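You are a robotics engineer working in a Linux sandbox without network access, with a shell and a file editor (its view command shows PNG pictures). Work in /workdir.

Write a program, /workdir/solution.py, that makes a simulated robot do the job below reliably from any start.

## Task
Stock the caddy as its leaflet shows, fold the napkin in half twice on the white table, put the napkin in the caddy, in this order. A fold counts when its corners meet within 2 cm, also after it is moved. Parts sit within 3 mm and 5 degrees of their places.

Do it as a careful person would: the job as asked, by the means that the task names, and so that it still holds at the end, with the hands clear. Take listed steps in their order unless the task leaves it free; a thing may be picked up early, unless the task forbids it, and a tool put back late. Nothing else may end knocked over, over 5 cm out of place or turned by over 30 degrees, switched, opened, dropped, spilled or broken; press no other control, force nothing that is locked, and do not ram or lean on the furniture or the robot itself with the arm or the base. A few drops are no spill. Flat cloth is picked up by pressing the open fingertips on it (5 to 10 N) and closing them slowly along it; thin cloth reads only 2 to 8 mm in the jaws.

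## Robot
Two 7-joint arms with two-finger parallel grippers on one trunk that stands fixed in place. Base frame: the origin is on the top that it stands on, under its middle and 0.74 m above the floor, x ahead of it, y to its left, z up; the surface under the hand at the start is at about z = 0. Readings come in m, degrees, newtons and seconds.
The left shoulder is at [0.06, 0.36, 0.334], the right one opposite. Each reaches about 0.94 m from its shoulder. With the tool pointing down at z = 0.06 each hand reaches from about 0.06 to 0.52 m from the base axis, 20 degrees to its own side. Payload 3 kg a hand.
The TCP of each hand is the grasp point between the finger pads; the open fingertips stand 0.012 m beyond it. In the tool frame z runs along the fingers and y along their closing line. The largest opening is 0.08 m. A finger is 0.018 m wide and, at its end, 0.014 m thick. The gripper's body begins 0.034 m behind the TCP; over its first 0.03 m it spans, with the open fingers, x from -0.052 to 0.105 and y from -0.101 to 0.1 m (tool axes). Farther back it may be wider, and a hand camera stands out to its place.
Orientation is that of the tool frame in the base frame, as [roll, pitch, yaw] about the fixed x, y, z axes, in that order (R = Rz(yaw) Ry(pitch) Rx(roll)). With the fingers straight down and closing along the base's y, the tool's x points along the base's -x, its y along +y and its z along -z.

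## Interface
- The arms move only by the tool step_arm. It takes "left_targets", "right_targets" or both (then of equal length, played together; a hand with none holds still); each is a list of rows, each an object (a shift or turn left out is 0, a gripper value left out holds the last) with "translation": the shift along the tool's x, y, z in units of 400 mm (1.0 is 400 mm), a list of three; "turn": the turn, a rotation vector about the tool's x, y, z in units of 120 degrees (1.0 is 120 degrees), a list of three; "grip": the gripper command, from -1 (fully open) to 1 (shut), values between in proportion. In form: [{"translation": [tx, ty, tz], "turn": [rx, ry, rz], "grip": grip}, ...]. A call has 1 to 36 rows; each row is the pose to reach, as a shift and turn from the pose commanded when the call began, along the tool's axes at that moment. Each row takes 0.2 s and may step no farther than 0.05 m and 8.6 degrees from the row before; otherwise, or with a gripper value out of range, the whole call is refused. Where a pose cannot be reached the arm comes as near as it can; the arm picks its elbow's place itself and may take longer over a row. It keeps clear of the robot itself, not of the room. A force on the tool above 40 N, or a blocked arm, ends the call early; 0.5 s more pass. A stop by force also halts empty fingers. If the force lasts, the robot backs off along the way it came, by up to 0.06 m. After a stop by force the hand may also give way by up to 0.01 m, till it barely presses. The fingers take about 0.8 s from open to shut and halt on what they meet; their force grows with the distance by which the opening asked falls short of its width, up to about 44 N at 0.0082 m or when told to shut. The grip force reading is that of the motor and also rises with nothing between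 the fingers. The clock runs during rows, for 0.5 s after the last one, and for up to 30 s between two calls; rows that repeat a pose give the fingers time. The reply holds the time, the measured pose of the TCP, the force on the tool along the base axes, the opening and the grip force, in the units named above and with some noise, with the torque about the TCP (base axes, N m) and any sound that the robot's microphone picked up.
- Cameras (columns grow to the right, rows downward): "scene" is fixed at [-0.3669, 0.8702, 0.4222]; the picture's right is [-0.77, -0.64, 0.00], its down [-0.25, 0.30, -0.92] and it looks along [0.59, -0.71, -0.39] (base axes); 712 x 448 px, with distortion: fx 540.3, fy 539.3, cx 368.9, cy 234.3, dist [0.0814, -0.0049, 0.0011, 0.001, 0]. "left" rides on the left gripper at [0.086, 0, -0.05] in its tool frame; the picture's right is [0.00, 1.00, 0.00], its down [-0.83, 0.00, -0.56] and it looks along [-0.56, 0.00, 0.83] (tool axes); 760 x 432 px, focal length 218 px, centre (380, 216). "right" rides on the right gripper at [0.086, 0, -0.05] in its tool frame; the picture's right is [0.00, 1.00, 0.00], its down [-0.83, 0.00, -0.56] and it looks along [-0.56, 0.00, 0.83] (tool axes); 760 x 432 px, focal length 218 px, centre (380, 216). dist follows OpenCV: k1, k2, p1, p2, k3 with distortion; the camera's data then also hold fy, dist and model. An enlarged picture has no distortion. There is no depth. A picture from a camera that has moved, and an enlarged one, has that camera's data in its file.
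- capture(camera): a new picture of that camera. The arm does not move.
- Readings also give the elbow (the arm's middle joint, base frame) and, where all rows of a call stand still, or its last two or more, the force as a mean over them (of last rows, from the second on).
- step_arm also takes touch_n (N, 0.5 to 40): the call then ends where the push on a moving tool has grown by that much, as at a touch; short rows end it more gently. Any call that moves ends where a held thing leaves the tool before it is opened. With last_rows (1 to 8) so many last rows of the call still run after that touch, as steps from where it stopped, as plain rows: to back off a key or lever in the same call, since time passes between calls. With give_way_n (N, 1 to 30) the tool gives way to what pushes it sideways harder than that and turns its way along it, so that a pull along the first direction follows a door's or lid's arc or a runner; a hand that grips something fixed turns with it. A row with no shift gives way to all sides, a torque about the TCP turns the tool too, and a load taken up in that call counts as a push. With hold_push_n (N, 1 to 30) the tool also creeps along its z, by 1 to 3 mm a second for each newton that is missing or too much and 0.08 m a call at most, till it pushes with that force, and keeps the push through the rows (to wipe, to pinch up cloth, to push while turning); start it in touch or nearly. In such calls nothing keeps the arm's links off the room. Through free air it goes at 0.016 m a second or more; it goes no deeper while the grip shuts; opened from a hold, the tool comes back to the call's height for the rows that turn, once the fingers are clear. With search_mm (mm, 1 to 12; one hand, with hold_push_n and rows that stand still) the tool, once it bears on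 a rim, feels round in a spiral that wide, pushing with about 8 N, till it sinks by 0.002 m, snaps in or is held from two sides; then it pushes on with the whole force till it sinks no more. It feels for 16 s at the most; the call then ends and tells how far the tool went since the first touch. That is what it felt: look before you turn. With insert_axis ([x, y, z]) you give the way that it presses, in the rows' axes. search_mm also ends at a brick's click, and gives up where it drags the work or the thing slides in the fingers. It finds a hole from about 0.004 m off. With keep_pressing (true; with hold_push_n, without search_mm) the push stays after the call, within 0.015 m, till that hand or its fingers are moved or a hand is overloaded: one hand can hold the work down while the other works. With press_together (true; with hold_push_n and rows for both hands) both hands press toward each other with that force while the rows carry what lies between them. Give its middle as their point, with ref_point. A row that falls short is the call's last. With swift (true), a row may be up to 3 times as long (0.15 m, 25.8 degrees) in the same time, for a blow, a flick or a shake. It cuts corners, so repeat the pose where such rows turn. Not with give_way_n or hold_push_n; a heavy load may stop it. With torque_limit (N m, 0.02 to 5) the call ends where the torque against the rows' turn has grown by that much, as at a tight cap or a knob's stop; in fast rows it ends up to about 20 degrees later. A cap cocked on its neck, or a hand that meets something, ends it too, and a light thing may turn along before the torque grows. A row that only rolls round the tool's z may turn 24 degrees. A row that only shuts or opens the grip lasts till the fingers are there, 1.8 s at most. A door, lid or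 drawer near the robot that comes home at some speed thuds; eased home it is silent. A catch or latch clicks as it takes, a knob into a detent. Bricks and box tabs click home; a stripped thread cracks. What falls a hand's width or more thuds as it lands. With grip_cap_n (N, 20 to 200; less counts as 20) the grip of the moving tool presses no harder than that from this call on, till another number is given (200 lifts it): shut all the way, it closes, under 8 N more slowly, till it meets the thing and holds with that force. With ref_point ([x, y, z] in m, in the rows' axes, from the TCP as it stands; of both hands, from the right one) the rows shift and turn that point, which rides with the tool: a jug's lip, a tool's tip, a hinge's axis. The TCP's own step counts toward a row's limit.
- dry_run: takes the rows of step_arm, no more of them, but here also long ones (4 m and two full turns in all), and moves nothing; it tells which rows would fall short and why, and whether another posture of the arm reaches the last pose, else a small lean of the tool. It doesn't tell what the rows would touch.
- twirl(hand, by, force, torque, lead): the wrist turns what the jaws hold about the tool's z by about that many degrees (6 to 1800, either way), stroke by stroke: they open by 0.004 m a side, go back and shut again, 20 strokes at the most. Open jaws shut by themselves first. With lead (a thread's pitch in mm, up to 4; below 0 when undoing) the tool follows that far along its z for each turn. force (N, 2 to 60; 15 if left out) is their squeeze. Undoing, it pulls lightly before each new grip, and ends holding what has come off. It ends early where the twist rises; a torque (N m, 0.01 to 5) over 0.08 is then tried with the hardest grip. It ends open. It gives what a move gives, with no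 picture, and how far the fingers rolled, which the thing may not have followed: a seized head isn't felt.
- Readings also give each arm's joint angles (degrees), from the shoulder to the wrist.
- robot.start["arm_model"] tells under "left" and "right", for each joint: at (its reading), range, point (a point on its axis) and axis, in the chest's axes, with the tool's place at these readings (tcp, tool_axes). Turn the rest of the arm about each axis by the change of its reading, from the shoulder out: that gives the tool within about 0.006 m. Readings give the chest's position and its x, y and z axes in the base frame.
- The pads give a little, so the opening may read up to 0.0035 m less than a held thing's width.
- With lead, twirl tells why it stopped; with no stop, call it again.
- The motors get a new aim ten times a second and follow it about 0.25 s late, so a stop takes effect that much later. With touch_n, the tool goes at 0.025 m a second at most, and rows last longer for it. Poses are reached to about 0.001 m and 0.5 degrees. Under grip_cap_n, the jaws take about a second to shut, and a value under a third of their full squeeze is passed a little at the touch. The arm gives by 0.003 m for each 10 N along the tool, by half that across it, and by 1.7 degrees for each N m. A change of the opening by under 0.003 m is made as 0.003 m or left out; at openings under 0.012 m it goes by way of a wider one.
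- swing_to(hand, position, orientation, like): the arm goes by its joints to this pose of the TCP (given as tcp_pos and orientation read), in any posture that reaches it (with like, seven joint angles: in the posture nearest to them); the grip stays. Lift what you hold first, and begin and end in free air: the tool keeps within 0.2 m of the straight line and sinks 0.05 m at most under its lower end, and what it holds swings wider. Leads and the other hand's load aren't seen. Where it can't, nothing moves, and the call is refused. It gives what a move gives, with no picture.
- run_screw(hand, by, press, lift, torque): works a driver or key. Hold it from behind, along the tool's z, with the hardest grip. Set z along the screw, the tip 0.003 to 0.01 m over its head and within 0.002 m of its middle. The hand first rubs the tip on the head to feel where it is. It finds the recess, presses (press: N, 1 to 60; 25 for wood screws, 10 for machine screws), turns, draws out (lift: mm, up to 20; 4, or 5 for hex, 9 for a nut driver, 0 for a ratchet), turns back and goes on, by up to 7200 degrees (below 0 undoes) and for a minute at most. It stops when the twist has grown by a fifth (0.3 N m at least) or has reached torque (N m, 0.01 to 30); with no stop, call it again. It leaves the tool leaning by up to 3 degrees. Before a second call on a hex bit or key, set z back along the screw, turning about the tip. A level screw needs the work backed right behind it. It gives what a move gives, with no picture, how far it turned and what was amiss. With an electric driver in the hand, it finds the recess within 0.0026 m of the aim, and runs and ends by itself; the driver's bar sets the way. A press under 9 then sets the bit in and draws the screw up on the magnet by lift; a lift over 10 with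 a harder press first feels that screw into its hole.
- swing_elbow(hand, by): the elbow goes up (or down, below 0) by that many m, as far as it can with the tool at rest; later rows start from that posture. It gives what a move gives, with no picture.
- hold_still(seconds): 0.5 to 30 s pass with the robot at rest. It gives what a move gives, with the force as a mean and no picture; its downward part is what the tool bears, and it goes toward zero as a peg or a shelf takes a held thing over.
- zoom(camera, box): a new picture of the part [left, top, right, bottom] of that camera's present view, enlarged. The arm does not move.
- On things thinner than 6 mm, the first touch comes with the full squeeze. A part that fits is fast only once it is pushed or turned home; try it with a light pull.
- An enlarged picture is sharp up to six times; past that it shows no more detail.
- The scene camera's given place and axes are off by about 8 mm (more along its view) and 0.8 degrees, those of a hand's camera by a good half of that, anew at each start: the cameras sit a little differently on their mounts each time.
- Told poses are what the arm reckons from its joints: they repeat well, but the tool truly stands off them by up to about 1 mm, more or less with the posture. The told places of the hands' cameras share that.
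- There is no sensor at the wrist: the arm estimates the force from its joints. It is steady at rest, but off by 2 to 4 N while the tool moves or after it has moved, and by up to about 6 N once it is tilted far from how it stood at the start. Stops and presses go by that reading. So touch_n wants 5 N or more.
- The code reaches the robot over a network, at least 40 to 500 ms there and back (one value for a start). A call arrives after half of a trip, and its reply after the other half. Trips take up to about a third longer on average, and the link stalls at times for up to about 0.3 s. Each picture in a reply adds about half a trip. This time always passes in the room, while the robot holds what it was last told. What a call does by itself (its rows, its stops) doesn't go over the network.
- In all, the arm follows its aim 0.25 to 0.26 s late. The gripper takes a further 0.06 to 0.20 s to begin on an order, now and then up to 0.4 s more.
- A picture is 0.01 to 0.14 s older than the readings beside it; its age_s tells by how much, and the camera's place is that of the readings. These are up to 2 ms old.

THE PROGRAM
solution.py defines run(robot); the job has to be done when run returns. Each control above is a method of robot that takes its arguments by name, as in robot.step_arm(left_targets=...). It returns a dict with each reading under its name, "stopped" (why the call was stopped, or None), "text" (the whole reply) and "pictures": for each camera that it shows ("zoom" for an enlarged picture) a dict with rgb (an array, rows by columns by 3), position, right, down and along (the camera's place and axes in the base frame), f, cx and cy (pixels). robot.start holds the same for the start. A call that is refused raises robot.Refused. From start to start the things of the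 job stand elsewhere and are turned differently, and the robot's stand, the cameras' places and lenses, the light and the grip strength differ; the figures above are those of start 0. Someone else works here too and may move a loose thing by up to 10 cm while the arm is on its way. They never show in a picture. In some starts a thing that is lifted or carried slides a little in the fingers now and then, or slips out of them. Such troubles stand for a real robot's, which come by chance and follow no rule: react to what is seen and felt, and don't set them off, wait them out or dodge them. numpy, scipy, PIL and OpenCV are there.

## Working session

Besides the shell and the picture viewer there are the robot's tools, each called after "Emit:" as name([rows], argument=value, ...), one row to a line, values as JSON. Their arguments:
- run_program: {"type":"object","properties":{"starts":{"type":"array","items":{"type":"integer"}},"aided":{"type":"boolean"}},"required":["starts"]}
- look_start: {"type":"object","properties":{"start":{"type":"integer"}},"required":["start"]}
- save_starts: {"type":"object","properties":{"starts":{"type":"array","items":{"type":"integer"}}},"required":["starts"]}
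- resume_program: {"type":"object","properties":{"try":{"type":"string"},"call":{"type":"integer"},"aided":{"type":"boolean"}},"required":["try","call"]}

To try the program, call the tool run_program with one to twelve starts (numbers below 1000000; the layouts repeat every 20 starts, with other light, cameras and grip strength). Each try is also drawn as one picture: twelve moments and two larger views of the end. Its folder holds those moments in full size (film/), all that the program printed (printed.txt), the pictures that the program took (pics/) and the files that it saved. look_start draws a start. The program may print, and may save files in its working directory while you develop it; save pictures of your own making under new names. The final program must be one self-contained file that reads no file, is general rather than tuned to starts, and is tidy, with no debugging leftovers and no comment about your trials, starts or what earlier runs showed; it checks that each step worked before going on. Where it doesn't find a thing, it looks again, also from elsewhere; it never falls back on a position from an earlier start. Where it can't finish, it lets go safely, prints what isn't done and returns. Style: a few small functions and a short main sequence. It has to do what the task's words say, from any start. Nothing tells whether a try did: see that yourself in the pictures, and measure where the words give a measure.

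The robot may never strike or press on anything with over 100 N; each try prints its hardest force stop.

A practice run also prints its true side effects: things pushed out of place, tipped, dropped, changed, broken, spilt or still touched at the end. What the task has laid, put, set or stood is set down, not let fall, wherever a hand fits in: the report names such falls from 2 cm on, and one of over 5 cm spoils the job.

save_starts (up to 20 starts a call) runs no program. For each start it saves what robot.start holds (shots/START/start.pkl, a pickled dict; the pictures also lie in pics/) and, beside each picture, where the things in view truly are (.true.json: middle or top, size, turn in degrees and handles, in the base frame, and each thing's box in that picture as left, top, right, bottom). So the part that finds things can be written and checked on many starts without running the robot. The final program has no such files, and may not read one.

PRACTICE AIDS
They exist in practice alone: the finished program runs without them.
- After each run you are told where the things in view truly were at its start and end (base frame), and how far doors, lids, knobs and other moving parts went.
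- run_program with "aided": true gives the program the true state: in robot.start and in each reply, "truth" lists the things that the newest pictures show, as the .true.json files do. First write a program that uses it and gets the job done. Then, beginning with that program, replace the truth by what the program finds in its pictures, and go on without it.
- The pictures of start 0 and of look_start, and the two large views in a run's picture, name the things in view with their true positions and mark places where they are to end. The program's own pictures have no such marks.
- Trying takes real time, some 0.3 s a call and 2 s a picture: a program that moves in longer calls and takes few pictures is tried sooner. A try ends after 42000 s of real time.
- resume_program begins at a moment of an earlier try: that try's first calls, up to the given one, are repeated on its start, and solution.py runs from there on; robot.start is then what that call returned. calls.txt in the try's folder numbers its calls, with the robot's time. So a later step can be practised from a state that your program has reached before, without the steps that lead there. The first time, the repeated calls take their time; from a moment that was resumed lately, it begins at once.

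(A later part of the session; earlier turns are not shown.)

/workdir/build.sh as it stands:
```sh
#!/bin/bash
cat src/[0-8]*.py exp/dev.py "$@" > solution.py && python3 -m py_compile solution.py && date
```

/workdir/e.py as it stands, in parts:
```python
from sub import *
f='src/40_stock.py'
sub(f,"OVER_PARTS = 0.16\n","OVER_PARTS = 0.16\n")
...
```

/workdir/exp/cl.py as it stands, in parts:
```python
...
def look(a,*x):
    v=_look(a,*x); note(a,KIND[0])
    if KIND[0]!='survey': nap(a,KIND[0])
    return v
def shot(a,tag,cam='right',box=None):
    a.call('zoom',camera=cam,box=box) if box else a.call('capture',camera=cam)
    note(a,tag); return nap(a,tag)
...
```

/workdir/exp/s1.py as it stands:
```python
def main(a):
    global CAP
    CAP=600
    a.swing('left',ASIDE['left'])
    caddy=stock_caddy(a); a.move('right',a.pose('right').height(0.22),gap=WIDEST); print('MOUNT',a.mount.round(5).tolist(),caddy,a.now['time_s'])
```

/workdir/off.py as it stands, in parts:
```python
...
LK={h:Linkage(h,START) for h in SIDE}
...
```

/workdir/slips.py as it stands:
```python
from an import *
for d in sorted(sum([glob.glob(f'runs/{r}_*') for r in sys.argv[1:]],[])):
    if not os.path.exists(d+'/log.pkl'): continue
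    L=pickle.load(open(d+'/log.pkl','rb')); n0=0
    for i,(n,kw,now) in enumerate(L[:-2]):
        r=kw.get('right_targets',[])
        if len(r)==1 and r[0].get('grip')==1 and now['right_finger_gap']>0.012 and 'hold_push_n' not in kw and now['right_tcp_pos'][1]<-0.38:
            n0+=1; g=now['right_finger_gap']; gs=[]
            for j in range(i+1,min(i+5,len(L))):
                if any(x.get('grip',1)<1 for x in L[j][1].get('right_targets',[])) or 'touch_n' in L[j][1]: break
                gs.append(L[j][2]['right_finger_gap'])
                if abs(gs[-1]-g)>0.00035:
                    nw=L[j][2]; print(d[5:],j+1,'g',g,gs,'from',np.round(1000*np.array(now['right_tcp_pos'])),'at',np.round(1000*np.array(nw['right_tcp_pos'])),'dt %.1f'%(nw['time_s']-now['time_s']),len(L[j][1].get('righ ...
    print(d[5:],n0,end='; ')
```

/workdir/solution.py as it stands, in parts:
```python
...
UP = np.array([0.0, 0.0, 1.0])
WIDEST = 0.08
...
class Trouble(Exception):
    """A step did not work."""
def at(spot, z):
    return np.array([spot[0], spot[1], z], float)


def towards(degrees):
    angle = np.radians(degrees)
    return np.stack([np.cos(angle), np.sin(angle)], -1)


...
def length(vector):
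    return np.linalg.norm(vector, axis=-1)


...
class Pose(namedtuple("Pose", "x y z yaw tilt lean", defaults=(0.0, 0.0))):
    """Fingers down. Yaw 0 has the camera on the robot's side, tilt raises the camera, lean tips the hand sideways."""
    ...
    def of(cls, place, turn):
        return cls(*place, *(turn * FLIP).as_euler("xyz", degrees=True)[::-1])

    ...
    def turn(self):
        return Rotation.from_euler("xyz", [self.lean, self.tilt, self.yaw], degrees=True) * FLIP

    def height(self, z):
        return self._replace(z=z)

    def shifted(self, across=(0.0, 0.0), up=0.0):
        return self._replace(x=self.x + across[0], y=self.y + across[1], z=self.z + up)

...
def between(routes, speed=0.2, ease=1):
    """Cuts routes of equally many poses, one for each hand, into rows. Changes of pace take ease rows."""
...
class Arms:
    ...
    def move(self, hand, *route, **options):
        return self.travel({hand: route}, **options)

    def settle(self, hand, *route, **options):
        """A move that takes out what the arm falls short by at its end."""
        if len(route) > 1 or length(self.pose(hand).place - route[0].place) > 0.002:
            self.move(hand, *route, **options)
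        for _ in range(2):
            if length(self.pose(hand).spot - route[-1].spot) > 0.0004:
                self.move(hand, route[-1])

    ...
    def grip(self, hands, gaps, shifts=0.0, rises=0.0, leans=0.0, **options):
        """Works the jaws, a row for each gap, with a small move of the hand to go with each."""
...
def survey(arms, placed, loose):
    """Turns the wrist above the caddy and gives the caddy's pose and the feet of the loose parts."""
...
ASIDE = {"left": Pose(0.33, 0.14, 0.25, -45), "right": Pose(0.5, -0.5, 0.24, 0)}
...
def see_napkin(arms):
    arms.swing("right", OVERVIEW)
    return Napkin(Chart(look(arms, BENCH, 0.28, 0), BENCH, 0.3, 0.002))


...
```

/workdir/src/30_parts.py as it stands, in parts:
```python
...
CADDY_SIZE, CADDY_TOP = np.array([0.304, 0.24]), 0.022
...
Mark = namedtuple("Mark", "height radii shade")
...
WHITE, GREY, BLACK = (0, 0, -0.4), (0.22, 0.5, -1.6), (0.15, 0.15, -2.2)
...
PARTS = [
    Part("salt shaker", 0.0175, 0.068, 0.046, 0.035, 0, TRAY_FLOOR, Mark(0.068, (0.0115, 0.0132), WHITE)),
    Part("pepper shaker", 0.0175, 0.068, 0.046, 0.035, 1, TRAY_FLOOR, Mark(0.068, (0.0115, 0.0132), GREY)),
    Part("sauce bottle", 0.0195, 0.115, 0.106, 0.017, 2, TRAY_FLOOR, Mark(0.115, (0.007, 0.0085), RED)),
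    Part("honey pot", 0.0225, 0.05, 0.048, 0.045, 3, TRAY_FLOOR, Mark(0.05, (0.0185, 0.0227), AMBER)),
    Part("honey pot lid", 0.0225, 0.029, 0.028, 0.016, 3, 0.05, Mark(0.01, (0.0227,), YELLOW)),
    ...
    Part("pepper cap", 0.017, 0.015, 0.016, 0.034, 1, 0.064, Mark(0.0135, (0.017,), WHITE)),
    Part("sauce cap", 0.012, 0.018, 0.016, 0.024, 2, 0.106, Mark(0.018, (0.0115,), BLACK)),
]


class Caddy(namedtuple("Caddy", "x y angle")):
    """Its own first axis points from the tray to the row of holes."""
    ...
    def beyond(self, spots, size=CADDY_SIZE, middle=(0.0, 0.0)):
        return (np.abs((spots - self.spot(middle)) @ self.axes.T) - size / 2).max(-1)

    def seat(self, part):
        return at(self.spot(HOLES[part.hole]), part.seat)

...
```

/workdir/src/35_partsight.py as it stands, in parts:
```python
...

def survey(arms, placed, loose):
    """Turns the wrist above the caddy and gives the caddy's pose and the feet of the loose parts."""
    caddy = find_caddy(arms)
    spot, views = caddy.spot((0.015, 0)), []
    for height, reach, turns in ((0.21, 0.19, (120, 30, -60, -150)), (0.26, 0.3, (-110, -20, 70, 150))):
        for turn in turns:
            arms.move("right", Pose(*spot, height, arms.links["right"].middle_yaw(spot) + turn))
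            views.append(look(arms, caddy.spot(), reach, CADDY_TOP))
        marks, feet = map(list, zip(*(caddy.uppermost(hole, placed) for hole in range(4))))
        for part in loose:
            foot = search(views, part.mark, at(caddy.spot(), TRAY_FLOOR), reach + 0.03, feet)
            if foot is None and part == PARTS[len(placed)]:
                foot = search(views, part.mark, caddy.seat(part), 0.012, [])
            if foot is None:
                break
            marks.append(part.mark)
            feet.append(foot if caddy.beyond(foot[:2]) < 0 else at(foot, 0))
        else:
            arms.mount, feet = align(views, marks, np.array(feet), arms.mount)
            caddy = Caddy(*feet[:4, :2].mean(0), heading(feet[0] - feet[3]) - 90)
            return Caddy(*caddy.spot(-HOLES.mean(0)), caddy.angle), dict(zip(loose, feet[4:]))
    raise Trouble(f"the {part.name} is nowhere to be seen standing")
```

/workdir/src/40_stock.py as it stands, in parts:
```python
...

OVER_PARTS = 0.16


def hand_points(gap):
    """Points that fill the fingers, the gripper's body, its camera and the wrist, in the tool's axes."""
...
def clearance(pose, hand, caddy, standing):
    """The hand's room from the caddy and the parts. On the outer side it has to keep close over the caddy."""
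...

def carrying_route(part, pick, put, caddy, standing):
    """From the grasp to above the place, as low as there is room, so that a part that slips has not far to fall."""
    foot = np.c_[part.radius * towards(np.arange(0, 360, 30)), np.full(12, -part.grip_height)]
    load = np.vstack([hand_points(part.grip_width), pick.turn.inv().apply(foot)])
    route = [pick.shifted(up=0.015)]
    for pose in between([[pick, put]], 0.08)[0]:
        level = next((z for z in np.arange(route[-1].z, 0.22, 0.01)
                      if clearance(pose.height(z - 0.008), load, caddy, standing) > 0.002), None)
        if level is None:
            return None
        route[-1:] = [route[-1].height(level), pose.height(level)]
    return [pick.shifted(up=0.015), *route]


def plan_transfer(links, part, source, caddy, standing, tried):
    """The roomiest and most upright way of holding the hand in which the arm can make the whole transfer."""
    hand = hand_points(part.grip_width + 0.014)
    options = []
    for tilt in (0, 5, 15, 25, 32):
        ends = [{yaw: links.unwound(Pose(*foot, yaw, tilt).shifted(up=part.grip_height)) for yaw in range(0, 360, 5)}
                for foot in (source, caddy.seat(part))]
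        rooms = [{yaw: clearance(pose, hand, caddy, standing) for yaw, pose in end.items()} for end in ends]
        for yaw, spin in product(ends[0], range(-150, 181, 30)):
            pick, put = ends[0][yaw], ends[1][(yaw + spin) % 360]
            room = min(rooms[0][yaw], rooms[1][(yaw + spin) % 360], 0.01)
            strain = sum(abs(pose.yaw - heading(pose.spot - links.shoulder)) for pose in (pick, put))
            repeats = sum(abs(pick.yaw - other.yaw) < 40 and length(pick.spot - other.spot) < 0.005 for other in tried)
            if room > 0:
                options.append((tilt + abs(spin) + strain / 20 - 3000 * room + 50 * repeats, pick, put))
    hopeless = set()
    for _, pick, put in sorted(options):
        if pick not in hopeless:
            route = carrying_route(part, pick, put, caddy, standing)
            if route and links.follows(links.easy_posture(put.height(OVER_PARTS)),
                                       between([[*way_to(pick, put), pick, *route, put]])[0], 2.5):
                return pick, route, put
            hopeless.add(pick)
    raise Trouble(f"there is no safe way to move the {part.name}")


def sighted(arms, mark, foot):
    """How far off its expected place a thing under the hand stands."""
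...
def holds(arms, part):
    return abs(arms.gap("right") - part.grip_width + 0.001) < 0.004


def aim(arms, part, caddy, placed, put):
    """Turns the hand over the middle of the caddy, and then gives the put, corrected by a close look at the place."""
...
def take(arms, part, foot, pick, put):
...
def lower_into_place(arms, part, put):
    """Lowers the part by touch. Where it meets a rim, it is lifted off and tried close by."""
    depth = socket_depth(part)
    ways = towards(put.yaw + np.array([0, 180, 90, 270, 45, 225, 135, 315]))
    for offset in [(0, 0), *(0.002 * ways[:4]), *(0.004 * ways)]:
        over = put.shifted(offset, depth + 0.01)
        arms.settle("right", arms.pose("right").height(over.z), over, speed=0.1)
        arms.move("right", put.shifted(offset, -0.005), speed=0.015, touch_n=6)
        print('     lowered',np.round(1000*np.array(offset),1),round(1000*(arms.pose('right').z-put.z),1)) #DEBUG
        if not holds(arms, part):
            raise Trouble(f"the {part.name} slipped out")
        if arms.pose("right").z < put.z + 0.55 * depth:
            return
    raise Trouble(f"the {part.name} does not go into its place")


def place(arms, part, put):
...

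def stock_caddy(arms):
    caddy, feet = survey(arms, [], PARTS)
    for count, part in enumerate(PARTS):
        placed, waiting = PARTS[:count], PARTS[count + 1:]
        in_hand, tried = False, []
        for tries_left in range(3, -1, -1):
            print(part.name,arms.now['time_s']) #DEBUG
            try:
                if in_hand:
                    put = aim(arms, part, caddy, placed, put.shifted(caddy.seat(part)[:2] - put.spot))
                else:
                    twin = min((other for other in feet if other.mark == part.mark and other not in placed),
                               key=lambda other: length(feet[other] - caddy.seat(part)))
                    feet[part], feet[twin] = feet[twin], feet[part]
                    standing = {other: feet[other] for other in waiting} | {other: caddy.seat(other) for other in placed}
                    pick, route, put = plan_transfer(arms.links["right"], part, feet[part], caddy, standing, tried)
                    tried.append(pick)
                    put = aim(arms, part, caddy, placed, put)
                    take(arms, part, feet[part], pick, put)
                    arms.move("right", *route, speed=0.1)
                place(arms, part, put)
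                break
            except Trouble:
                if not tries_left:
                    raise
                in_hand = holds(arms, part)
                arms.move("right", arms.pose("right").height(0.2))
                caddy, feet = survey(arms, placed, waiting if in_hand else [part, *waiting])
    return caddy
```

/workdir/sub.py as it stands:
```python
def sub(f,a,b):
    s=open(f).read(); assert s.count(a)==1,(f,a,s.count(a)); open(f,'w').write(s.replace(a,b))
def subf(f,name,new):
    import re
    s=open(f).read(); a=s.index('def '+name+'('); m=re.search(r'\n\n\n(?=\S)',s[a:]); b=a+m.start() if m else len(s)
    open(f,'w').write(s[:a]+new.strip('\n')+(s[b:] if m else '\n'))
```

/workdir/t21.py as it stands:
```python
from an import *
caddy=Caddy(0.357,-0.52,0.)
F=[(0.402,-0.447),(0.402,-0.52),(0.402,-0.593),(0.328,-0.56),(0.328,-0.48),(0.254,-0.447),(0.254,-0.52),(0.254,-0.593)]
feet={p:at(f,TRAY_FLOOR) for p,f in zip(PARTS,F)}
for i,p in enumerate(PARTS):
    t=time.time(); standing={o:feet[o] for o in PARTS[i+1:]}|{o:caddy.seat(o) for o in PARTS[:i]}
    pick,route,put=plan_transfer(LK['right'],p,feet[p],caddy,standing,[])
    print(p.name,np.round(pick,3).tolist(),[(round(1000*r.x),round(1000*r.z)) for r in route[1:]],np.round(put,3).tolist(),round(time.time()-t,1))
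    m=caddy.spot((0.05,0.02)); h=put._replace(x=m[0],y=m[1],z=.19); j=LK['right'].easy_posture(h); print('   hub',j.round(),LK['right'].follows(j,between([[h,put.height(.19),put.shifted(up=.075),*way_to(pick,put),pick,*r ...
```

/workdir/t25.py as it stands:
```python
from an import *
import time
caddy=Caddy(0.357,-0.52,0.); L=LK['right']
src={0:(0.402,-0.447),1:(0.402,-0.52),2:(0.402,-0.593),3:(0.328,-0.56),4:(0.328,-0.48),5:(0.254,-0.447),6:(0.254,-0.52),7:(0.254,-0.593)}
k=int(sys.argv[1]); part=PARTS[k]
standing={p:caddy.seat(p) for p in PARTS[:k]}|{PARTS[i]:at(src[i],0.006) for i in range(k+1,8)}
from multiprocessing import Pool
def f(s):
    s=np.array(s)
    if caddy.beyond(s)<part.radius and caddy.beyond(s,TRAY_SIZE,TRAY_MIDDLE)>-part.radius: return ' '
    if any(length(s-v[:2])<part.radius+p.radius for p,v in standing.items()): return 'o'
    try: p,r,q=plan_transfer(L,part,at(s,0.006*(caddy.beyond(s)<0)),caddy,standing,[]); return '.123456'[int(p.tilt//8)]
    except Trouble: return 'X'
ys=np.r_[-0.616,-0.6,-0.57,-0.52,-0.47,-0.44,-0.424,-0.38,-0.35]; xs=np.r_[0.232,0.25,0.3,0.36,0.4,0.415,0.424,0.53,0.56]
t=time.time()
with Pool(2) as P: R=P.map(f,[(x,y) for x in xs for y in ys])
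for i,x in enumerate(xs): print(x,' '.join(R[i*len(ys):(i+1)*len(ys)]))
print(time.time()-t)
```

```bash
cd /workdir && python3 - <<'EOF'
from sub import *
f='src/40_stock.py'
sub(f,'''OVER_PARTS = 0.16
''','''OVER_PARTS, MEETING = 0.16, Pose(0.4, -0.13, 0.22, 0, -45, 90)
SPARE_SPOTS = np.array([(0.26, -0.3), (0.26, -0.25), (0.32, -0.3), (0.32, -0.24), (0.38, -0.27)])


class Misfit(Trouble):
    """A part does not go into its place."""
''')
subf(f,'carrying_route','''
def carrying_route(part, pick, put, caddy, standing):
    """From the grasp to above the place, low, but with room under a tall part to slide down in the fingers."""
    sag = 0.018 * (part.height > 0.04)
    foot = np.c_[part.radius * towards(np.arange(0, 360, 30)), np.full(12, -part.grip_height - sag)]
    load = np.vstack([hand_points(part.grip_width), pick.turn.inv().apply(foot)])
    route = [pick.shifted(up=sag + 0.01 + 0.05 * (caddy.beyond(pick.spot) > 0))]
    for pose in between([[pick, put]], 0.08)[0]:
        level = next((z for z in np.arange(route[-1].z, 0.24, 0.01)
                      if clearance(pose.height(z - 0.008), load, caddy, standing) > 0.002), None)
        if level is None:
            return None
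        route[-1:] = [route[-1].height(level), pose.height(level)]
    return route
''')
sub(f,'for tilt in (0, 5, 15, 25, 32):','for tilt in (0, 5, 15, 25, 32, -15):')
sub(f,'options.append((tilt + abs(spin)','options.append((abs(tilt) + abs(spin)')
sub(f,'raise Trouble(f"the {part.name} does not go into its place")','raise Misfit(f"the {part.name} does not go into its place")')
subf(f,'place','''
def carry(arms, part, route):
    """A part that slides down in the fingers lets them close a little further."""
    gap = arms.gap("right")
    arms.move("right", *route, speed=0.1)
    if arms.gap("right") < gap - 0.00035:
        raise Trouble(f"the {part.name} slid in the fingers")


def release(arms, hand, part):
    arms.grip([hand], [part.grip_width + 0.012])
    arms.move(hand, arms.pose(hand).shifted(up=0.07))


def set_down(arms, hand, part, pose):
    arms.move(hand, pose.height(arms.pose(hand).z), pose.shifted(up=0.04))
    arms.move(hand, pose.shifted(up=-0.005), speed=0.025, touch_n=8)
    release(arms, hand, part)


def turn_over(arms, cap):
    """The left hand takes the cap from the opposite side and stands it on the table, away from the napkin."""
    grasp = arms.pose("right")
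    arms.move("right", grasp.height(0.22))
    napkin = see_napkin(arms)
    spot = max(SPARE_SPOTS, key=lambda spot: length(napkin.spots - spot).min())
    giving = Pose.of(MEETING.place, MEETING.turn * Rotation.from_euler("y", grasp.tilt, degrees=True))
    taking = MEETING._replace(tilt=45, lean=-90).shifted((0, 2 * cap.grip_height - cap.height))
    arms.settle("right", giving)
    arms.move("left", taking.shifted((0, 0.1)), taking.shifted((0, 0.035)), gap=cap.grip_width + 0.014)
    arms.settle("left", taking, speed=0.04)
    shot(arms,'meet'); shot(arms,'meet','left') #DEBUG
    arms.grip(["left"], [0])
    arms.grip(["right"], [cap.grip_width + 0.014])
    shot(arms,'meet'); shot(arms,'meet','left') #DEBUG
    arms.move("right", giving.shifted((0, -0.08)), ASIDE["right"])
    arms.move("left", Pose(*MEETING[:3], -45), speed=0.1)
    set_down(arms, "left", cap, Pose(*spot, cap.grip_height, -45))
    arms.move("left", arms.pose("left").height(0.15), ASIDE["left"], gap=WIDEST)


def press_home(arms, cap, put):
    reply = arms.grip(["right"], [0] * 8, hold_push_n=28, insert_axis=put.turn.inv().apply(-UP).tolist())
    if "snap" not in reply["text"] and arms.pose("right").z > put.z + 0.0005:
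        raise Trouble(f"the {cap.name} did not click")


def transfer(arms, part, caddy, placed, feet, tried):
    """Moves a part to its place, or else sets it down. A cap that was dropped and then misfits is upside down."""
    standing = {other: caddy.seat(other) if other in placed else feet[other] for other in PARTS if other != part}
    pick, route, put = plan_transfer(arms.links["right"], part, feet[part], caddy, standing, tried)
    tried.append(pick)
    put = aim(arms, part, caddy, placed, put)
    take(arms, part, feet[part], pick, put)
    try:
        carry(arms, part, route)
        lower_into_place(arms, part, put)
    except Trouble as trouble:
        if holds(arms, part):
            arms.move("right", arms.pose("right").height(route[-1].z + 0.02))
            if isinstance(trouble, Misfit) and part in CAPS and len(tried) > 1:
                turn_over(arms, part)
            else:
                set_down(arms, "right", part, pick)
        raise
    if part in CAPS:
        press_home(arms, part, put)
    release(arms, "right", part)
    sighted(arms, part.mark, at(put.spot, part.seat))
''')
subf(f,'stock_caddy','''
def stock_caddy(arms):
    caddy, feet = survey(arms, [], PARTS)
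    for count, part in enumerate(PARTS):
        placed, loose, tried = PARTS[:count], PARTS[count:], []
        for tries_left in range(4, -1, -1):
            print(part.name,arms.now['time_s']) #DEBUG
            twin = min((other for other in loose if other.mark == part.mark),
                       key=lambda other: length(feet[other] - caddy.seat(part)))
            feet[part], feet[twin] = feet[twin], feet[part]
            try:
                transfer(arms, part, caddy, placed, feet, tried)
                break
            except Trouble:
                arms.grip(["right"], [part.grip_width + 0.012])
                arms.move("right", arms.pose("right").height(0.2))
                if not tries_left:
                    raise
                caddy, feet = survey(arms, placed, loose)
    return caddy
''')
sub('src/30_parts.py','''Mark(0.018, (0.0115,), BLACK)),
]
''','''Mark(0.018, (0.0115,), BLACK)),
]
CAPS = PARTS[-3:]
''')
EOF
./build.sh exp/mounts.py exp/cl.py exp/s1.py; python3 names.py solution.py; cat off.py | head -20 | cut -c1-200; python3 t21.py | cut -c1-260; python3 t25.py 5; python3 - <<'EOF'
from an import *
put=Pose(0,0,0,40,25); print((put._replace(tilt=0).turn.inv()*put.turn).as_rotvec(degrees=True))
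caddy=Caddy(0.357,-0.52,0.)
for s in SPARE_SPOTS:
  for k in (5,6,7):
    try: p,r,q=plan_transfer(LK['right'],PARTS[k],at(s,0),caddy,{p:caddy.seat(p) for p in PARTS[:k]},[]); print(s,np.round(p[3:]),np.round(q[3:]),length(s-caddy.spot()).round(2),end=' | ')
    except Trouble: print(s,'X')
  print()
EOF
```

```text
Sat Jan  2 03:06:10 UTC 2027
unused LAUNCH; unused LAUNCH_BEARING; unused STRIP; unused spread; unused fold_first; unused place_strip; unused fold_second; unused stow; unused fetch; unused draglay; unused begin; import glob,pickle,json,sys,time
for f in sorted(glob.glob('src/[0-8]*.py')): exec(compile(open(f).read(),f,'exec'))
np.set_printoptions(precision=2,suppress=True,linewidth=200)
START=pickle.load(open('shots/0/start.pkl','rb'))
LK={h:Linkage(h,START) for h in SIDE}
def loadpic(f):
    from PIL import Image
    p={k:(np.array(v) if isinstance(v,list) else v) for k,v in json.load(open(f[:-4]+'.json')).items()}
    p['rgb']=np.array(Image.open(f).convert('RGB'));return p
def metas(d):
    fs={int(f.split('/')[-1].split('_')[0]):f for f in glob.glob(d+'/pics/*.png')}
    L=pickle.load(open(d+'/log.pkl','rb')); pics=[i+1 for i,l in enumerate(L) if l[0] in('zoom','capture')]
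    fs=dict(zip(pics,[fs[k] for k in sorted(fs) if k][-len(pics):]))
    return [(kind,part,fs[n],tr) for n,kind,part,tr in pickle.load(open(d+'/meta.pkl','rb'))]
exec(open('exp/mounts.py').read())
def vu(p): return np.round(1000*(np.array(p)[...,:2]-BENCH)@BENCH_AXES.T).astype(int).tolist()

# parse MOUNT lines of newer runs
import re
for _f in glob.glob('runs/*/printed.txt'):
salt shaker [0.402, -0.447, 0.052, -30.0, 0.0, 0.0] [(417, 100), (432, 100), (447, 100), (462, 100), (477, 100)] [0.477, -0.434, 0.052, -30.0, 0.0, 0.0] 0.5
   hub [-22. -15.  -0. 160.  -0.  36.   8.] True
pepper shaker [0.402, -0.52, 0.052, -120.0, 0.0, 0.0] [(415, 100), (427, 100), (440, 100), (452, 100), (464, 100), (477, 100)] [0.477, -0.491, 0.052, -120.0, 0.0, 0.0] 0.5
   hub [-22. -15.  -0. 160.  -0.  36.  98.] True
sauce bottle [0.402, -0.593, 0.112, -60.0, 0.0, 0.0] [(415, 160), (427, 160), (440, 160), (452, 160), (464, 160), (477, 160)] [0.477, -0.549, 0.112, -60.0, 0.0, 0.0] 0.5
   hub [-22. -15.  -0. 160.  -0.  36.  38.] True
honey pot [0.328, -0.56, 0.054, -65.0, 0.0, 0.0] [(343, 82), (358, 102), (373, 102), (388, 102), (402, 102), (417, 102), (432, 102), (447, 102), (462, 102), (477, 102)] [0.477, -0.606, 0.054, -65.0, 0.0, 0.0] 0.5
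   hub [-22. -15.  -0. 160.  -0.  36.  43.] True
honey pot lid [0.328, -0.48, 0.034, -90.0, 5.0, 0.0] [(339, 44), (351, 64), (362, 104), (374, 104), (385, 104), (397, 104), (408, 104), (420, 104), (431, 104), (443, 104), (454, 104), (466, 104), (477, 104)] [0.477, -0.606, 0.078, -90.0, 5.0, 0.0] 0.7
   hub [-23. -15.  -0. 158.   7.  38.  61.] True
salt cap [0.254, -0.447, 0.022, -45.0, 25.0, 0.0] [(269, 32), (284, 32), (299, 32), (313, 32), (328, 32), (343, 32), (358, 42), (373, 62), (388, 72), (403, 72), (418, 82), (432, 102), (447, 102), (462, 102), (477, 102)] [0.477, -0.434, 0.08, -45.0, 25.0, 0.0] 
   hub [-26.  -3.  -0. 143.   9.  64.  14.] True
pepper cap [0.254, -0.52, 0.022, 40.0, 25.0, 0.0] [(269, 32), (284, 32), (299, 32), (313, 32), (328, 32), (343, 92), (358, 122), (373, 122), (388, 122), (403, 122), (418, 122), (432, 122), (447, 122), (462, 122), (477, 122)] [0.477, -0.491, 0.08, 40.0, 25.0, 0
   hub [-14.  -8.   0. 150. -24.  56. -37.] True
sauce cap [0.254, -0.593, 0.022, -90.0, 5.0, 0.0] [(268, 32), (282, 32), (296, 32), (310, 32), (324, 32), (338, 62), (352, 102), (366, 102), (379, 102), (393, 102), (407, 102), (421, 122), (435, 152), (449, 152), (463, 152), (477, 152)] [0.477, -0.549, 0.122, 
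   hub [-23. -15.  -0. 158.   7.  38.  61.] True
0.232 X o 4 o 4 X X X X
0.25 o o o o 3 4 4 X 4
0.3 . . . . 1 3 3 4 3
0.36 X . . . . . . . .
0.4 X X . . . . . . .
0.415 X X 5 5 5 X 5 . .
0.424 X X X X 5 X . . .
0.53 X X 3 . . . . . .
0.56 X 4 . . 1 1 1 . .
31.930973768234253
[ 0. 25.  0.]
[ 0.26 -0.3 ] [45. 32.  0.] [45. 32.  0.] 0.24 | [ 0.26 -0.3 ] [55. 32.  0.] [55. 32.  0.] 0.24 | [ 0.26 -0.3 ] [15. 32.  0.] [15. 32.  0.] 0.24 | 
[ 0.26 -0.25] [45. 25.  0.] [45. 25.  0.] 0.29 | [ 0.26 -0.25] [50. 25.  0.] [50. 25.  0.] 0.29 | [ 0.26 -0.25] [-10.  25.   0.] [-10.  25.   0.] 0.29 | 
[ 0.32 -0.3 ] [-35.  15.   0.] [-35.  15.   0.] 0.22 | [ 0.32 -0.3 ] [50. 15.  0.] [50. 15.  0.] 0.22 | [ 0.32 -0.3 ] [ 0. 15.  0.] [-0. 15.  0.] 0.22 | 
[ 0.32 -0.24] [40. 15.  0.] [40. 15.  0.] 0.28 | [ 0.32 -0.24] [50. 15.  0.] [50. 15.  0.] 0.28 | [ 0.32 -0.24] [-20.  15.   0.] [-20.  15.   0.] 0.28 | 
[ 0.38 -0.27] [35.  0.  0.] [35.  0.  0.] 0.25 | [ 0.38 -0.27] [60.  0.  0.] [60.  0.  0.] 0.25 | [ 0.38 -0.27] [0. 0. 0.] [-0.  0.  0.] 0.25 | 
```

```bash
cd /workdir && python3 - <<'EOF'
from sub import *
f='src/35_partsight.py'
sub(f,'def survey(arms, placed, loose):','def survey(arms, placed, loose, wide=False):')
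sub(f,'''            views.append(look(arms, caddy.spot(), reach, CADDY_TOP))
''','''            views.append(look(arms, caddy.spot(), reach, CADDY_TOP))
        if wide and len(views) == len(turns):
            continue
''')
sub('src/40_stock.py','caddy, feet = survey(arms, placed, loose)','caddy, feet = survey(arms, placed, loose, wide=tries_left % 2 == 0)')
sub('src/40_stock.py','range(4, -1, -1)','range(5, -1, -1)')
EOF
sed -i 's/CAP=600/CAP=700/' exp/s1.py; sed -i "s/^def shot(a,tag,cam='right',box=None):/def shot(a,tag,cam='right',box=None):/" exp/cl.py; ./build.sh exp/mounts.py exp/cl.py exp/s1.py
```

```text
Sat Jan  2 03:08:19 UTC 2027
```

Emit:
run_program(starts=[14,43,59,62,63,61], aided=true)

```text
start 14: the program ran to its end; ended at 249 s after 166 calls; force stops 0; side effects: none; picture: runs/104_start14/film.png
truly, at the start (base frame, m): white salt shaker middle [0.402, -0.447, 0.04], turned 90.0 degrees; black pepper shaker middle [0.402, -0.52, 0.04], turned 90.0 degrees; hot sauce bottle middle [0.402, -0.593, 0.064], turned -90.0 degrees; honey pot middle [0.328, -0.56, 0.031], turned 90.0 degrees; honey pot lid middle [0.328, -0.48, 0.021], turned 90.0 degrees; steel shaker cap middle [0.254, -0.447, 0.014], turned 90.0 degrees; steel shaker cap middle [0.254, -0.52, 0.014], turned 90.0 degrees; black sauce cap middle [0.254, -0.593, 0.015], turned 90.0 degrees; napkin middle [0.411, -0.239, 0.024], its own corners [[0.363, -0.354, 0.004], [0.411, -0.261, 0.001], [0.502, -0.132, 0.001], [0.342, -0.228, 0.006]], 22% lying open; white table top [0.365, -0.085, 0.0], turned -90.0 degrees; caddy top [0.328, -0.52, 0.006], turned -90.0 degrees; wooden table caddy middle [0.357, -0.52, 0.011], turned -90.0 degrees; leaflet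 middle [0.644, 0.239, 0.133], turned -94.0 degrees
truly, at the end (base frame, m): white salt shaker middle [0.477, -0.433, 0.04], turned 90.0 degrees; black pepper shaker middle [0.478, -0.49, 0.04], turned 90.0 degrees; hot sauce bottle middle [0.478, -0.549, 0.064], turned -91.0 degrees; honey pot middle [0.478, -0.608, 0.031], turned 90.0 degrees; honey pot lid middle [0.478, -0.608, 0.065], turned 96.0 degrees; steel shaker cap middle [0.477, -0.433, 0.072], turned 90.0 degrees; steel shaker cap middle [0.478, -0.49, 0.073], turned 85.0 degrees; black sauce cap middle [0.478, -0.549, 0.115], turned 89.0 degrees; napkin middle [0.411, -0.239, 0.024], its own corners [[0.363, -0.354, 0.004], [0.411, -0.261, 0.001], [0.502, -0.132, 0.001], [0.342, -0.228, 0.006]], 22% lying open; caddy top [0.328, -0.52, 0.006], turned -90.0 degrees; wooden table caddy middle [0.357, -0.52, 0.011], turned -90.0 degrees; blue shorts middle [0.334, 0.352, 0.04], its own corners (two of the hem, then the upper outer ends) [[0.391, 0.168, 0.034], [0.407, 0.186, 0.042], [0.487, 0.3, 0.033], [0.487, 0.289, 0.042]], the middle of its top edge [0.495, 0.479, 0.048], 33% lying open; folded beige shorts middle [0.346, 0.325, 0.024], turned -89.0 degrees; folded grey shorts middle [0.338, 0.322, 0.008], turned -91.0 degrees; leaflet middle [0.644, 0.239, 0.133], turned -94.0 degrees

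start 43: the program ran to its end; ended at 313 s after 209 calls; force stops 0; side effects: none; picture: runs/104_start43/film.png
truly, at the start (base frame, m): white salt shaker middle [0.402, -0.447, 0.04], turned 90.0 degrees; black pepper shaker middle [0.402, -0.52, 0.04], turned 90.0 degrees; hot sauce bottle middle [0.402, -0.593, 0.064], turned -90.0 degrees; honey pot middle [0.328, -0.56, 0.031], turned 90.0 degrees; honey pot lid middle [0.328, -0.48, 0.021], turned 90.0 degrees; napkin middle [0.411, -0.239, 0.024], its own corners [[0.364, -0.354, 0.004], [0.411, -0.261, 0.001], [0.502, -0.132, 0.001], [0.342, -0.228, 0.006]], 22% lying open; white table top [0.365, -0.085, 0.0], turned -90.0 degrees; caddy top [0.328, -0.52, 0.006], turned -90.0 degrees; wooden table caddy middle [0.357, -0.52, 0.011], turned -90.0 degrees; leaflet middle [0.643, 0.222, 0.133], turned -90.0 degrees
truly, at the end (base frame, m): white salt shaker middle [0.478, -0.433, 0.04], turned 90.0 degrees; black pepper shaker middle [0.478, -0.49, 0.04], turned 89.0 degrees; hot sauce bottle middle [0.478, -0.549, 0.064], turned -91.0 degrees; honey pot middle [0.478, -0.606, 0.031], turned 91.0 degrees; honey pot lid middle [0.478, -0.606, 0.065], turned 90.0 degrees; steel shaker cap middle [0.478, -0.433, 0.072], turned 90.0 degrees; steel shaker cap middle [0.478, -0.49, 0.072], turned 87.0 degrees; black sauce cap middle [0.478, -0.549, 0.115], turned 81.0 degrees; napkin middle [0.411, -0.239, 0.024], its own corners [[0.364, -0.354, 0.004], [0.411, -0.261, 0.001], [0.502, -0.132, 0.001], [0.342, -0.228, 0.006]], 22% lying open; white table top [0.365, -0.085, 0.0], turned -90.0 degrees; caddy top [0.328, -0.52, 0.006], turned -90.0 degrees; wooden table caddy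 middle [0.357, -0.52, 0.011], turned -90.0 degrees; blue shorts middle [0.334, 0.352, 0.04], its own corners (two of the hem, then the upper outer ends) [[0.391, 0.168, 0.034], [0.407, 0.186, 0.042], [0.487, 0.3, 0.033], [0.487, 0.289, 0.042]], the middle of its top edge [0.495, 0.48, 0.048], 33% lying open; folded beige shorts middle [0.346, 0.325, 0.024], turned -89.0 degrees; folded grey shorts middle [0.338, 0.322, 0.008], turned -91.0 degrees; leaflet middle [0.643, 0.222, 0.133], turned -90.0 degrees

start 59: the program ran to its end; ended at 290 s after 166 calls; force stops 0; side effects: none; picture: runs/104_start59/film.png
truly, at the start (base frame, m): white salt shaker middle [0.402, -0.447, 0.04], turned 90.0 degrees; black pepper shaker middle [0.402, -0.52, 0.04], turned 90.0 degrees; hot sauce bottle middle [0.402, -0.593, 0.064], turned -90.0 degrees; honey pot middle [0.328, -0.56, 0.031], turned 90.0 degrees; honey pot lid middle [0.328, -0.48, 0.021], turned 90.0 degrees; steel shaker cap middle [0.254, -0.447, 0.014], turned 90.0 degrees; steel shaker cap middle [0.254, -0.52, 0.014], turned 90.0 degrees; black sauce cap middle [0.254, -0.593, 0.015], turned 90.0 degrees; napkin middle [0.411, -0.239, 0.024], its own corners [[0.364, -0.354, 0.004], [0.411, -0.261, 0.001], [0.502, -0.132, 0.001], [0.342, -0.228, 0.006]], 22% lying open; white table top [0.365, -0.085, 0.0], turned -90.0 degrees; caddy top [0.328, -0.52, 0.006], turned -90.0 degrees; wooden table caddy middle [0.357, -0.52, 0.011], turned -90.0 degrees; leaflet middle [0.654, 0.254, 0.133], turned -98.0 degrees
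truly, at the end (base frame, m): white salt shaker middle [0.478, -0.434, 0.04], turned 90.0 degrees; black pepper shaker middle [0.478, -0.491, 0.04], turned 91.0 degrees; hot sauce bottle middle [0.478, -0.55, 0.064], turned -90.0 degrees; honey pot middle [0.477, -0.607, 0.031], turned 90.0 degrees; honey pot lid middle [0.477, -0.608, 0.065], turned 90.0 degrees; steel shaker cap middle [0.478, -0.434, 0.072], turned 90.0 degrees; steel shaker cap middle [0.478, -0.491, 0.072], turned 90.0 degrees; black sauce cap middle [0.478, -0.55, 0.115], turned 90.0 degrees; napkin middle [0.411, -0.239, 0.024], its own corners [[0.364, -0.354, 0.004], [0.411, -0.261, 0.001], [0.502, -0.132, 0.001], [0.342, -0.228, 0.006]], 22% lying open; white table top [0.365, -0.085, 0.0], turned -90.0 degrees; caddy top [0.329, -0.52, 0.006], turned -90.0 degrees; wooden table caddy middle [0.358, -0.52, 0.011], turned -90.0 degrees; blue shorts middle [0.334, 0.352, 0.04], its own corners (two of the hem, then the upper outer ends) [[0.391, 0.168, 0.034], [0.407, 0.186, 0.042], [0.487, 0.3, 0.033], [0.487, 0.289, 0.042]], the middle of its top edge [0.495, 0.48, 0.048], 33% lying open; folded beige shorts middle [0.346, 0.325, 0.024], turned -89.0 degrees; folded grey shorts middle [0.338, 0.322, 0.008], turned -91.0 degrees; leaflet middle [0.654, 0.254, 0.133], turned -98.0 degrees

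start 62: the program ran to its end; ended at 338 s after 225 calls; force stops 0; side effects: none; picture: runs/104_start62/film.png
truly, at the start (base frame, m): white salt shaker middle [0.402, -0.447, 0.04], turned 90.0 degrees; black pepper shaker middle [0.402, -0.52, 0.04], turned 90.0 degrees; hot sauce bottle middle [0.402, -0.593, 0.064], turned -90.0 degrees; honey pot middle [0.328, -0.56, 0.031], turned 90.0 degrees; honey pot lid middle [0.328, -0.48, 0.021], turned 90.0 degrees; steel shaker cap middle [0.254, -0.447, 0.014], turned 90.0 degrees; steel shaker cap middle [0.254, -0.52, 0.014], turned 90.0 degrees; black sauce cap middle [0.254, -0.593, 0.015], turned 90.0 degrees; napkin middle [0.411, -0.239, 0.024], its own corners [[0.364, -0.354, 0.004], [0.411, -0.261, 0.001], [0.502, -0.132, 0.001], [0.342, -0.228, 0.006]], 22% lying open; white table top [0.365, -0.085, 0.0], turned -90.0 degrees; caddy top [0.328, -0.52, 0.006], turned -90.0 degrees; wooden table caddy middle [0.357, -0.52, 0.011], turned -90.0 degrees; leaflet middle [0.632, 0.228, 0.133], turned -94.0 degrees
truly, at the end (base frame, m): white salt shaker middle [0.477, -0.433, 0.04], turned 91.0 degrees; black pepper shaker middle [0.478, -0.491, 0.04], turned 90.0 degrees; hot sauce bottle middle [0.478, -0.548, 0.064], turned -90.0 degrees; honey pot middle [0.477, -0.607, 0.031], turned 90.0 degrees; honey pot lid middle [0.477, -0.607, 0.065], turned 89.0 degrees; steel shaker cap middle [0.477, -0.433, 0.072], turned 90.0 degrees; steel shaker cap middle [0.478, -0.491, 0.072], turned 97.0 degrees; black sauce cap middle [0.478, -0.548, 0.115], turned 90.0 degrees; napkin middle [0.411, -0.239, 0.024], its own corners [[0.364, -0.354, 0.004], [0.411, -0.261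, 0.001], [0.502, -0.132, 0.001], [0.342, -0.228, 0.006]], 22% lying open; caddy top [0.328, -0.52, 0.006], turned -90.0 degrees; wooden table caddy middle [0.357, -0.52, 0.011], turned -90.0 degrees; blue shorts middle [0.334, 0.352, 0.04], its own corners (two of the hem, then the upper outer ends) [[0.391, 0.168, 0.034], [0.407, 0.186, 0.042], [0.487, 0.3, 0.033], [0.487, 0.289, 0.042]], the middle of its top edge [0.495, 0.48, 0.048], 33% lying open; folded beige shorts middle [0.346, 0.325, 0.024], turned -89.0 degrees; folded grey shorts middle [0.338, 0.322, 0.008], turned -91.0 degrees; leaflet middle [0.632, 0.228, 0.133], turned -94.0 degrees

start 63: the program ran to its end; ended at 431 s after 258 calls; force stops 0; side effects: none; picture: runs/104_start63/film.png
truly, at the start (base frame, m): white salt shaker middle [0.402, -0.447, 0.04], turned 90.0 degrees; black pepper shaker middle [0.402, -0.52, 0.04], turned 90.0 degrees; hot sauce bottle middle [0.402, -0.593, 0.064], turned -90.0 degrees; honey pot middle [0.328, -0.56, 0.031], turned 90.0 degrees; honey pot lid middle [0.328, -0.48, 0.021], turned 90.0 degrees; steel shaker cap middle [0.254, -0.52, 0.014], turned 90.0 degrees; napkin middle [0.411, -0.239, 0.024], its own corners [[0.364, -0.354, 0.004], [0.411, -0.261, 0.001], [0.502, -0.132, 0.001], [0.342, -0.228, 0.006]], 22% lying open; white table top [0.365, -0.085, 0.0], turned -90.0 degrees; caddy top [0.328, -0.52, 0.006], turned -90.0 degrees; wooden table caddy middle [0.357, -0.52, 0.011], turned -90.0 degrees; leaflet middle [0.643, 0.222, 0.133], turned -90.0 degrees
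truly, at the end (base frame, m): white salt shaker middle [0.478, -0.432, 0.04], turned 90.0 degrees; black pepper shaker middle [0.478, -0.49, 0.04], turned 91.0 degrees; hot sauce bottle middle [0.478, -0.549, 0.064], turned -89.0 degrees; honey pot middle [0.477, -0.607, 0.031], turned 94.0 degrees; honey pot lid middle [0.478, -0.607, 0.065], turned 90.0 degrees; steel shaker cap middle [0.478, -0.432, 0.072], turned 90.0 degrees; steel shaker cap middle [0.478, -0.49, 0.072], turned 90.0 degrees; black sauce cap middle [0.478, -0.549, 0.115], turned 107.0 degrees; napkin middle [0.411, -0.239, 0.024], its own corners [[0.364, -0.354, 0.004], [0.411, -0.261, 0.001], [0.502, -0.132, 0.001], [0.342, -0.228, 0.006]], 22% lying open; caddy top [0.329, -0.52, 0.006], turned -90.0 degrees; wooden table caddy middle [0.358, -0.52, 0.011], turned -90.0 degrees; blue shorts middle [0.334, 0.352, 0.04], its own corners (two of the hem, then the upper outer ends) [[0.391, 0.168, 0.034], [0.407, 0.186, 0.042], [0.487, 0.3, 0.033], [0.487, 0.289, 0.042]], the middle of its top edge [0.495, 0.48, 0.048], 33% lying open; folded beige shorts middle [0.346, 0.325, 0.024], turned -89.0 degrees; folded grey shorts middle [0.338, 0.322, 0.008], turned -91.0 degrees; leaflet middle [0.643, 0.222, 0.133], turned -90.0 degrees

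start 61: the program ran to its end; ended at 292 s after 194 calls; force stops 0; side effects: none; picture: runs/104_start61/film.png
truly, at the start (base frame, m): white salt shaker middle [0.402, -0.447, 0.04], turned 90.0 degrees; black pepper shaker middle [0.402, -0.52, 0.04], turned 90.0 degrees; hot sauce bottle middle [0.402, -0.593, 0.064], turned -90.0 degrees; honey pot middle [0.328, -0.56, 0.031], turned 90.0 degrees; honey pot lid middle [0.328, -0.48, 0.021], turned 90.0 degrees; steel shaker cap middle [0.254, -0.447, 0.014], turned 90.0 degrees; steel shaker cap middle [0.254, -0.52, 0.014], turned 90.0 degrees; napkin middle [0.411, -0.239, 0.024], its own corners [[0.363, -0.354, 0.004], [0.411, -0.261, 0.001], [0.502, -0.132, 0.001], [0.342, -0.228, 0.006]], 22% lying open; white table top [0.365, -0.085, 0.0], turned -90.0 degrees; caddy top [0.328, -0.52, 0.006], turned -90.0 degrees; wooden table caddy middle [0.357, -0.52, 0.011], turned -90.0 degrees; leaflet middle [0.632, 0.267, 0.133], turned -95.0 degrees
truly, at the end (base frame, m): white salt shaker middle [0.478, -0.433, 0.04], turned 91.0 degrees; black pepper shaker middle [0.478, -0.49, 0.04], turned 90.0 degrees; hot sauce bottle middle [0.477, -0.55, 0.064], turned -91.0 degrees; honey pot middle [0.478, -0.607, 0.031], turned 91.0 degrees; honey pot lid middle [0.479, -0.608, 0.065], turned 90.0 degrees; steel shaker cap middle [0.478, -0.433, 0.072], turned 90.0 degrees; steel shaker cap middle [0.478, -0.49, 0.072], turned 90.0 degrees; black sauce cap middle [0.477, -0.55, 0.115], turned 89.0 degrees; napkin middle [0.411, -0.239, 0.024], its own corners [[0.363, -0.354, 0.004], [0.411, -0.261, 0.001], [0.502, -0.132, 0.001], [0.342, -0.228, 0.006]], 22% lying open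; caddy top [0.328, -0.52, 0.006], turned -90.0 degrees; wooden table caddy middle [0.357, -0.52, 0.011], turned -90.0 degrees; blue shorts middle [0.334, 0.352, 0.04], its own corners (two of the hem, then the upper outer ends) [[0.391, 0.168, 0.034], [0.407, 0.186, 0.042], [0.487, 0.3, 0.033], [0.487, 0.289, 0.042]], the middle of its top edge [0.495, 0.479, 0.048], 33% lying open; folded beige shorts middle [0.346, 0.325, 0.024], turned -89.0 degrees; folded grey shorts middle [0.338, 0.322, 0.008], turned -91.0 degrees; leaflet middle [0.632, 0.267, 0.133], turned -95.0 degrees
```

```bash
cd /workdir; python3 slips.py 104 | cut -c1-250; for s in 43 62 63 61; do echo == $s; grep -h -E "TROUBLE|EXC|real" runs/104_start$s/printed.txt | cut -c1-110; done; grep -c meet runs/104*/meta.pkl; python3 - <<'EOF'
import pickle,glob
for d in sorted(glob.glob('/workdir/runs/104_*')):
    L=pickle.load(open(d+'/log.pkl','rb'))
    print(d[-7:],[(i+1,t['name'][:9],t['centre'],t['tilt']) for i,(n,kw,now) in enumerate(L) if 'left the tool' in (L[i-1][2]['stopped'] or '') for t in now['truth'] if 'cap' in t['name'] and t['centre'][2]<0.03])
EOF
```

```text
104_start14 8; 104_start43 55 g 0.0168 [0.0] from [ 401. -592.  111.] at [ 411. -587.  157.] dt 1.3 9 stopped in row 4 ( []
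104_start43 176 g 0.0234 [0.0] from [ 256. -592.   22.] at [ 399. -564.  102.] dt 3.4 22 stopped in row 15  []
104_start43 10; 104_start59 8; 104_start61 8; 104_start62 138 g 0.033 [0.0326] from [ 254. -520.   21.] at [ 475. -490.  123.] dt 4.5 20  []
104_start62 167 g 0.033 [0.0] from [ 252. -518.   22.] at [ 357. -506.   64.] dt 2.3 19 stopped in row 10  []
104_start62 10; 104_start63 9; 
== 43
TROUBLE a move ended early: stopped in row 4 (right hand): the held thing left the tool; the commanded pose is
TROUBLE a move ended early: stopped in row 15 (right hand): the held thing left the tool; the commanded pose i
real 490.14632964134216 03:17:09
== 62
TROUBLE the pepper cap slid in the fingers
TROUBLE a move ended early: stopped in row 10 (right hand): the held thing left the tool; the commanded pose i
real 535.1787185668945 03:17:55
== 63
TROUBLE the honey pot does not go into its place
real 709.695826292038 03:20:49
== 61
TROUBLE something is not where it should stand
real 460.91483306884766 03:16:41
runs/104_start14/meta.pkl:0
runs/104_start43/meta.pkl:0
runs/104_start59/meta.pkl:0
runs/104_start61/meta.pkl:0
runs/104_start62/meta.pkl:0
runs/104_start63/meta.pkl:0
start14 []
start43 [(56, 'steel sha', [0.254, -0.447, 0.014], 0), (56, 'steel sha', [0.254, -0.52, 0.014], 0), (56, 'black sau', [0.254, -0.593, 0.015], 0), (177, 'black sau', [0.375, -0.563, 0.015], 0)]
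start59 []
start61 []
start62 [(168, 'steel sha', [0.324, -0.505, 0.014], 0), (168, 'black sau', [0.254, -0.593, 0.015], 0)]
start63 []
```

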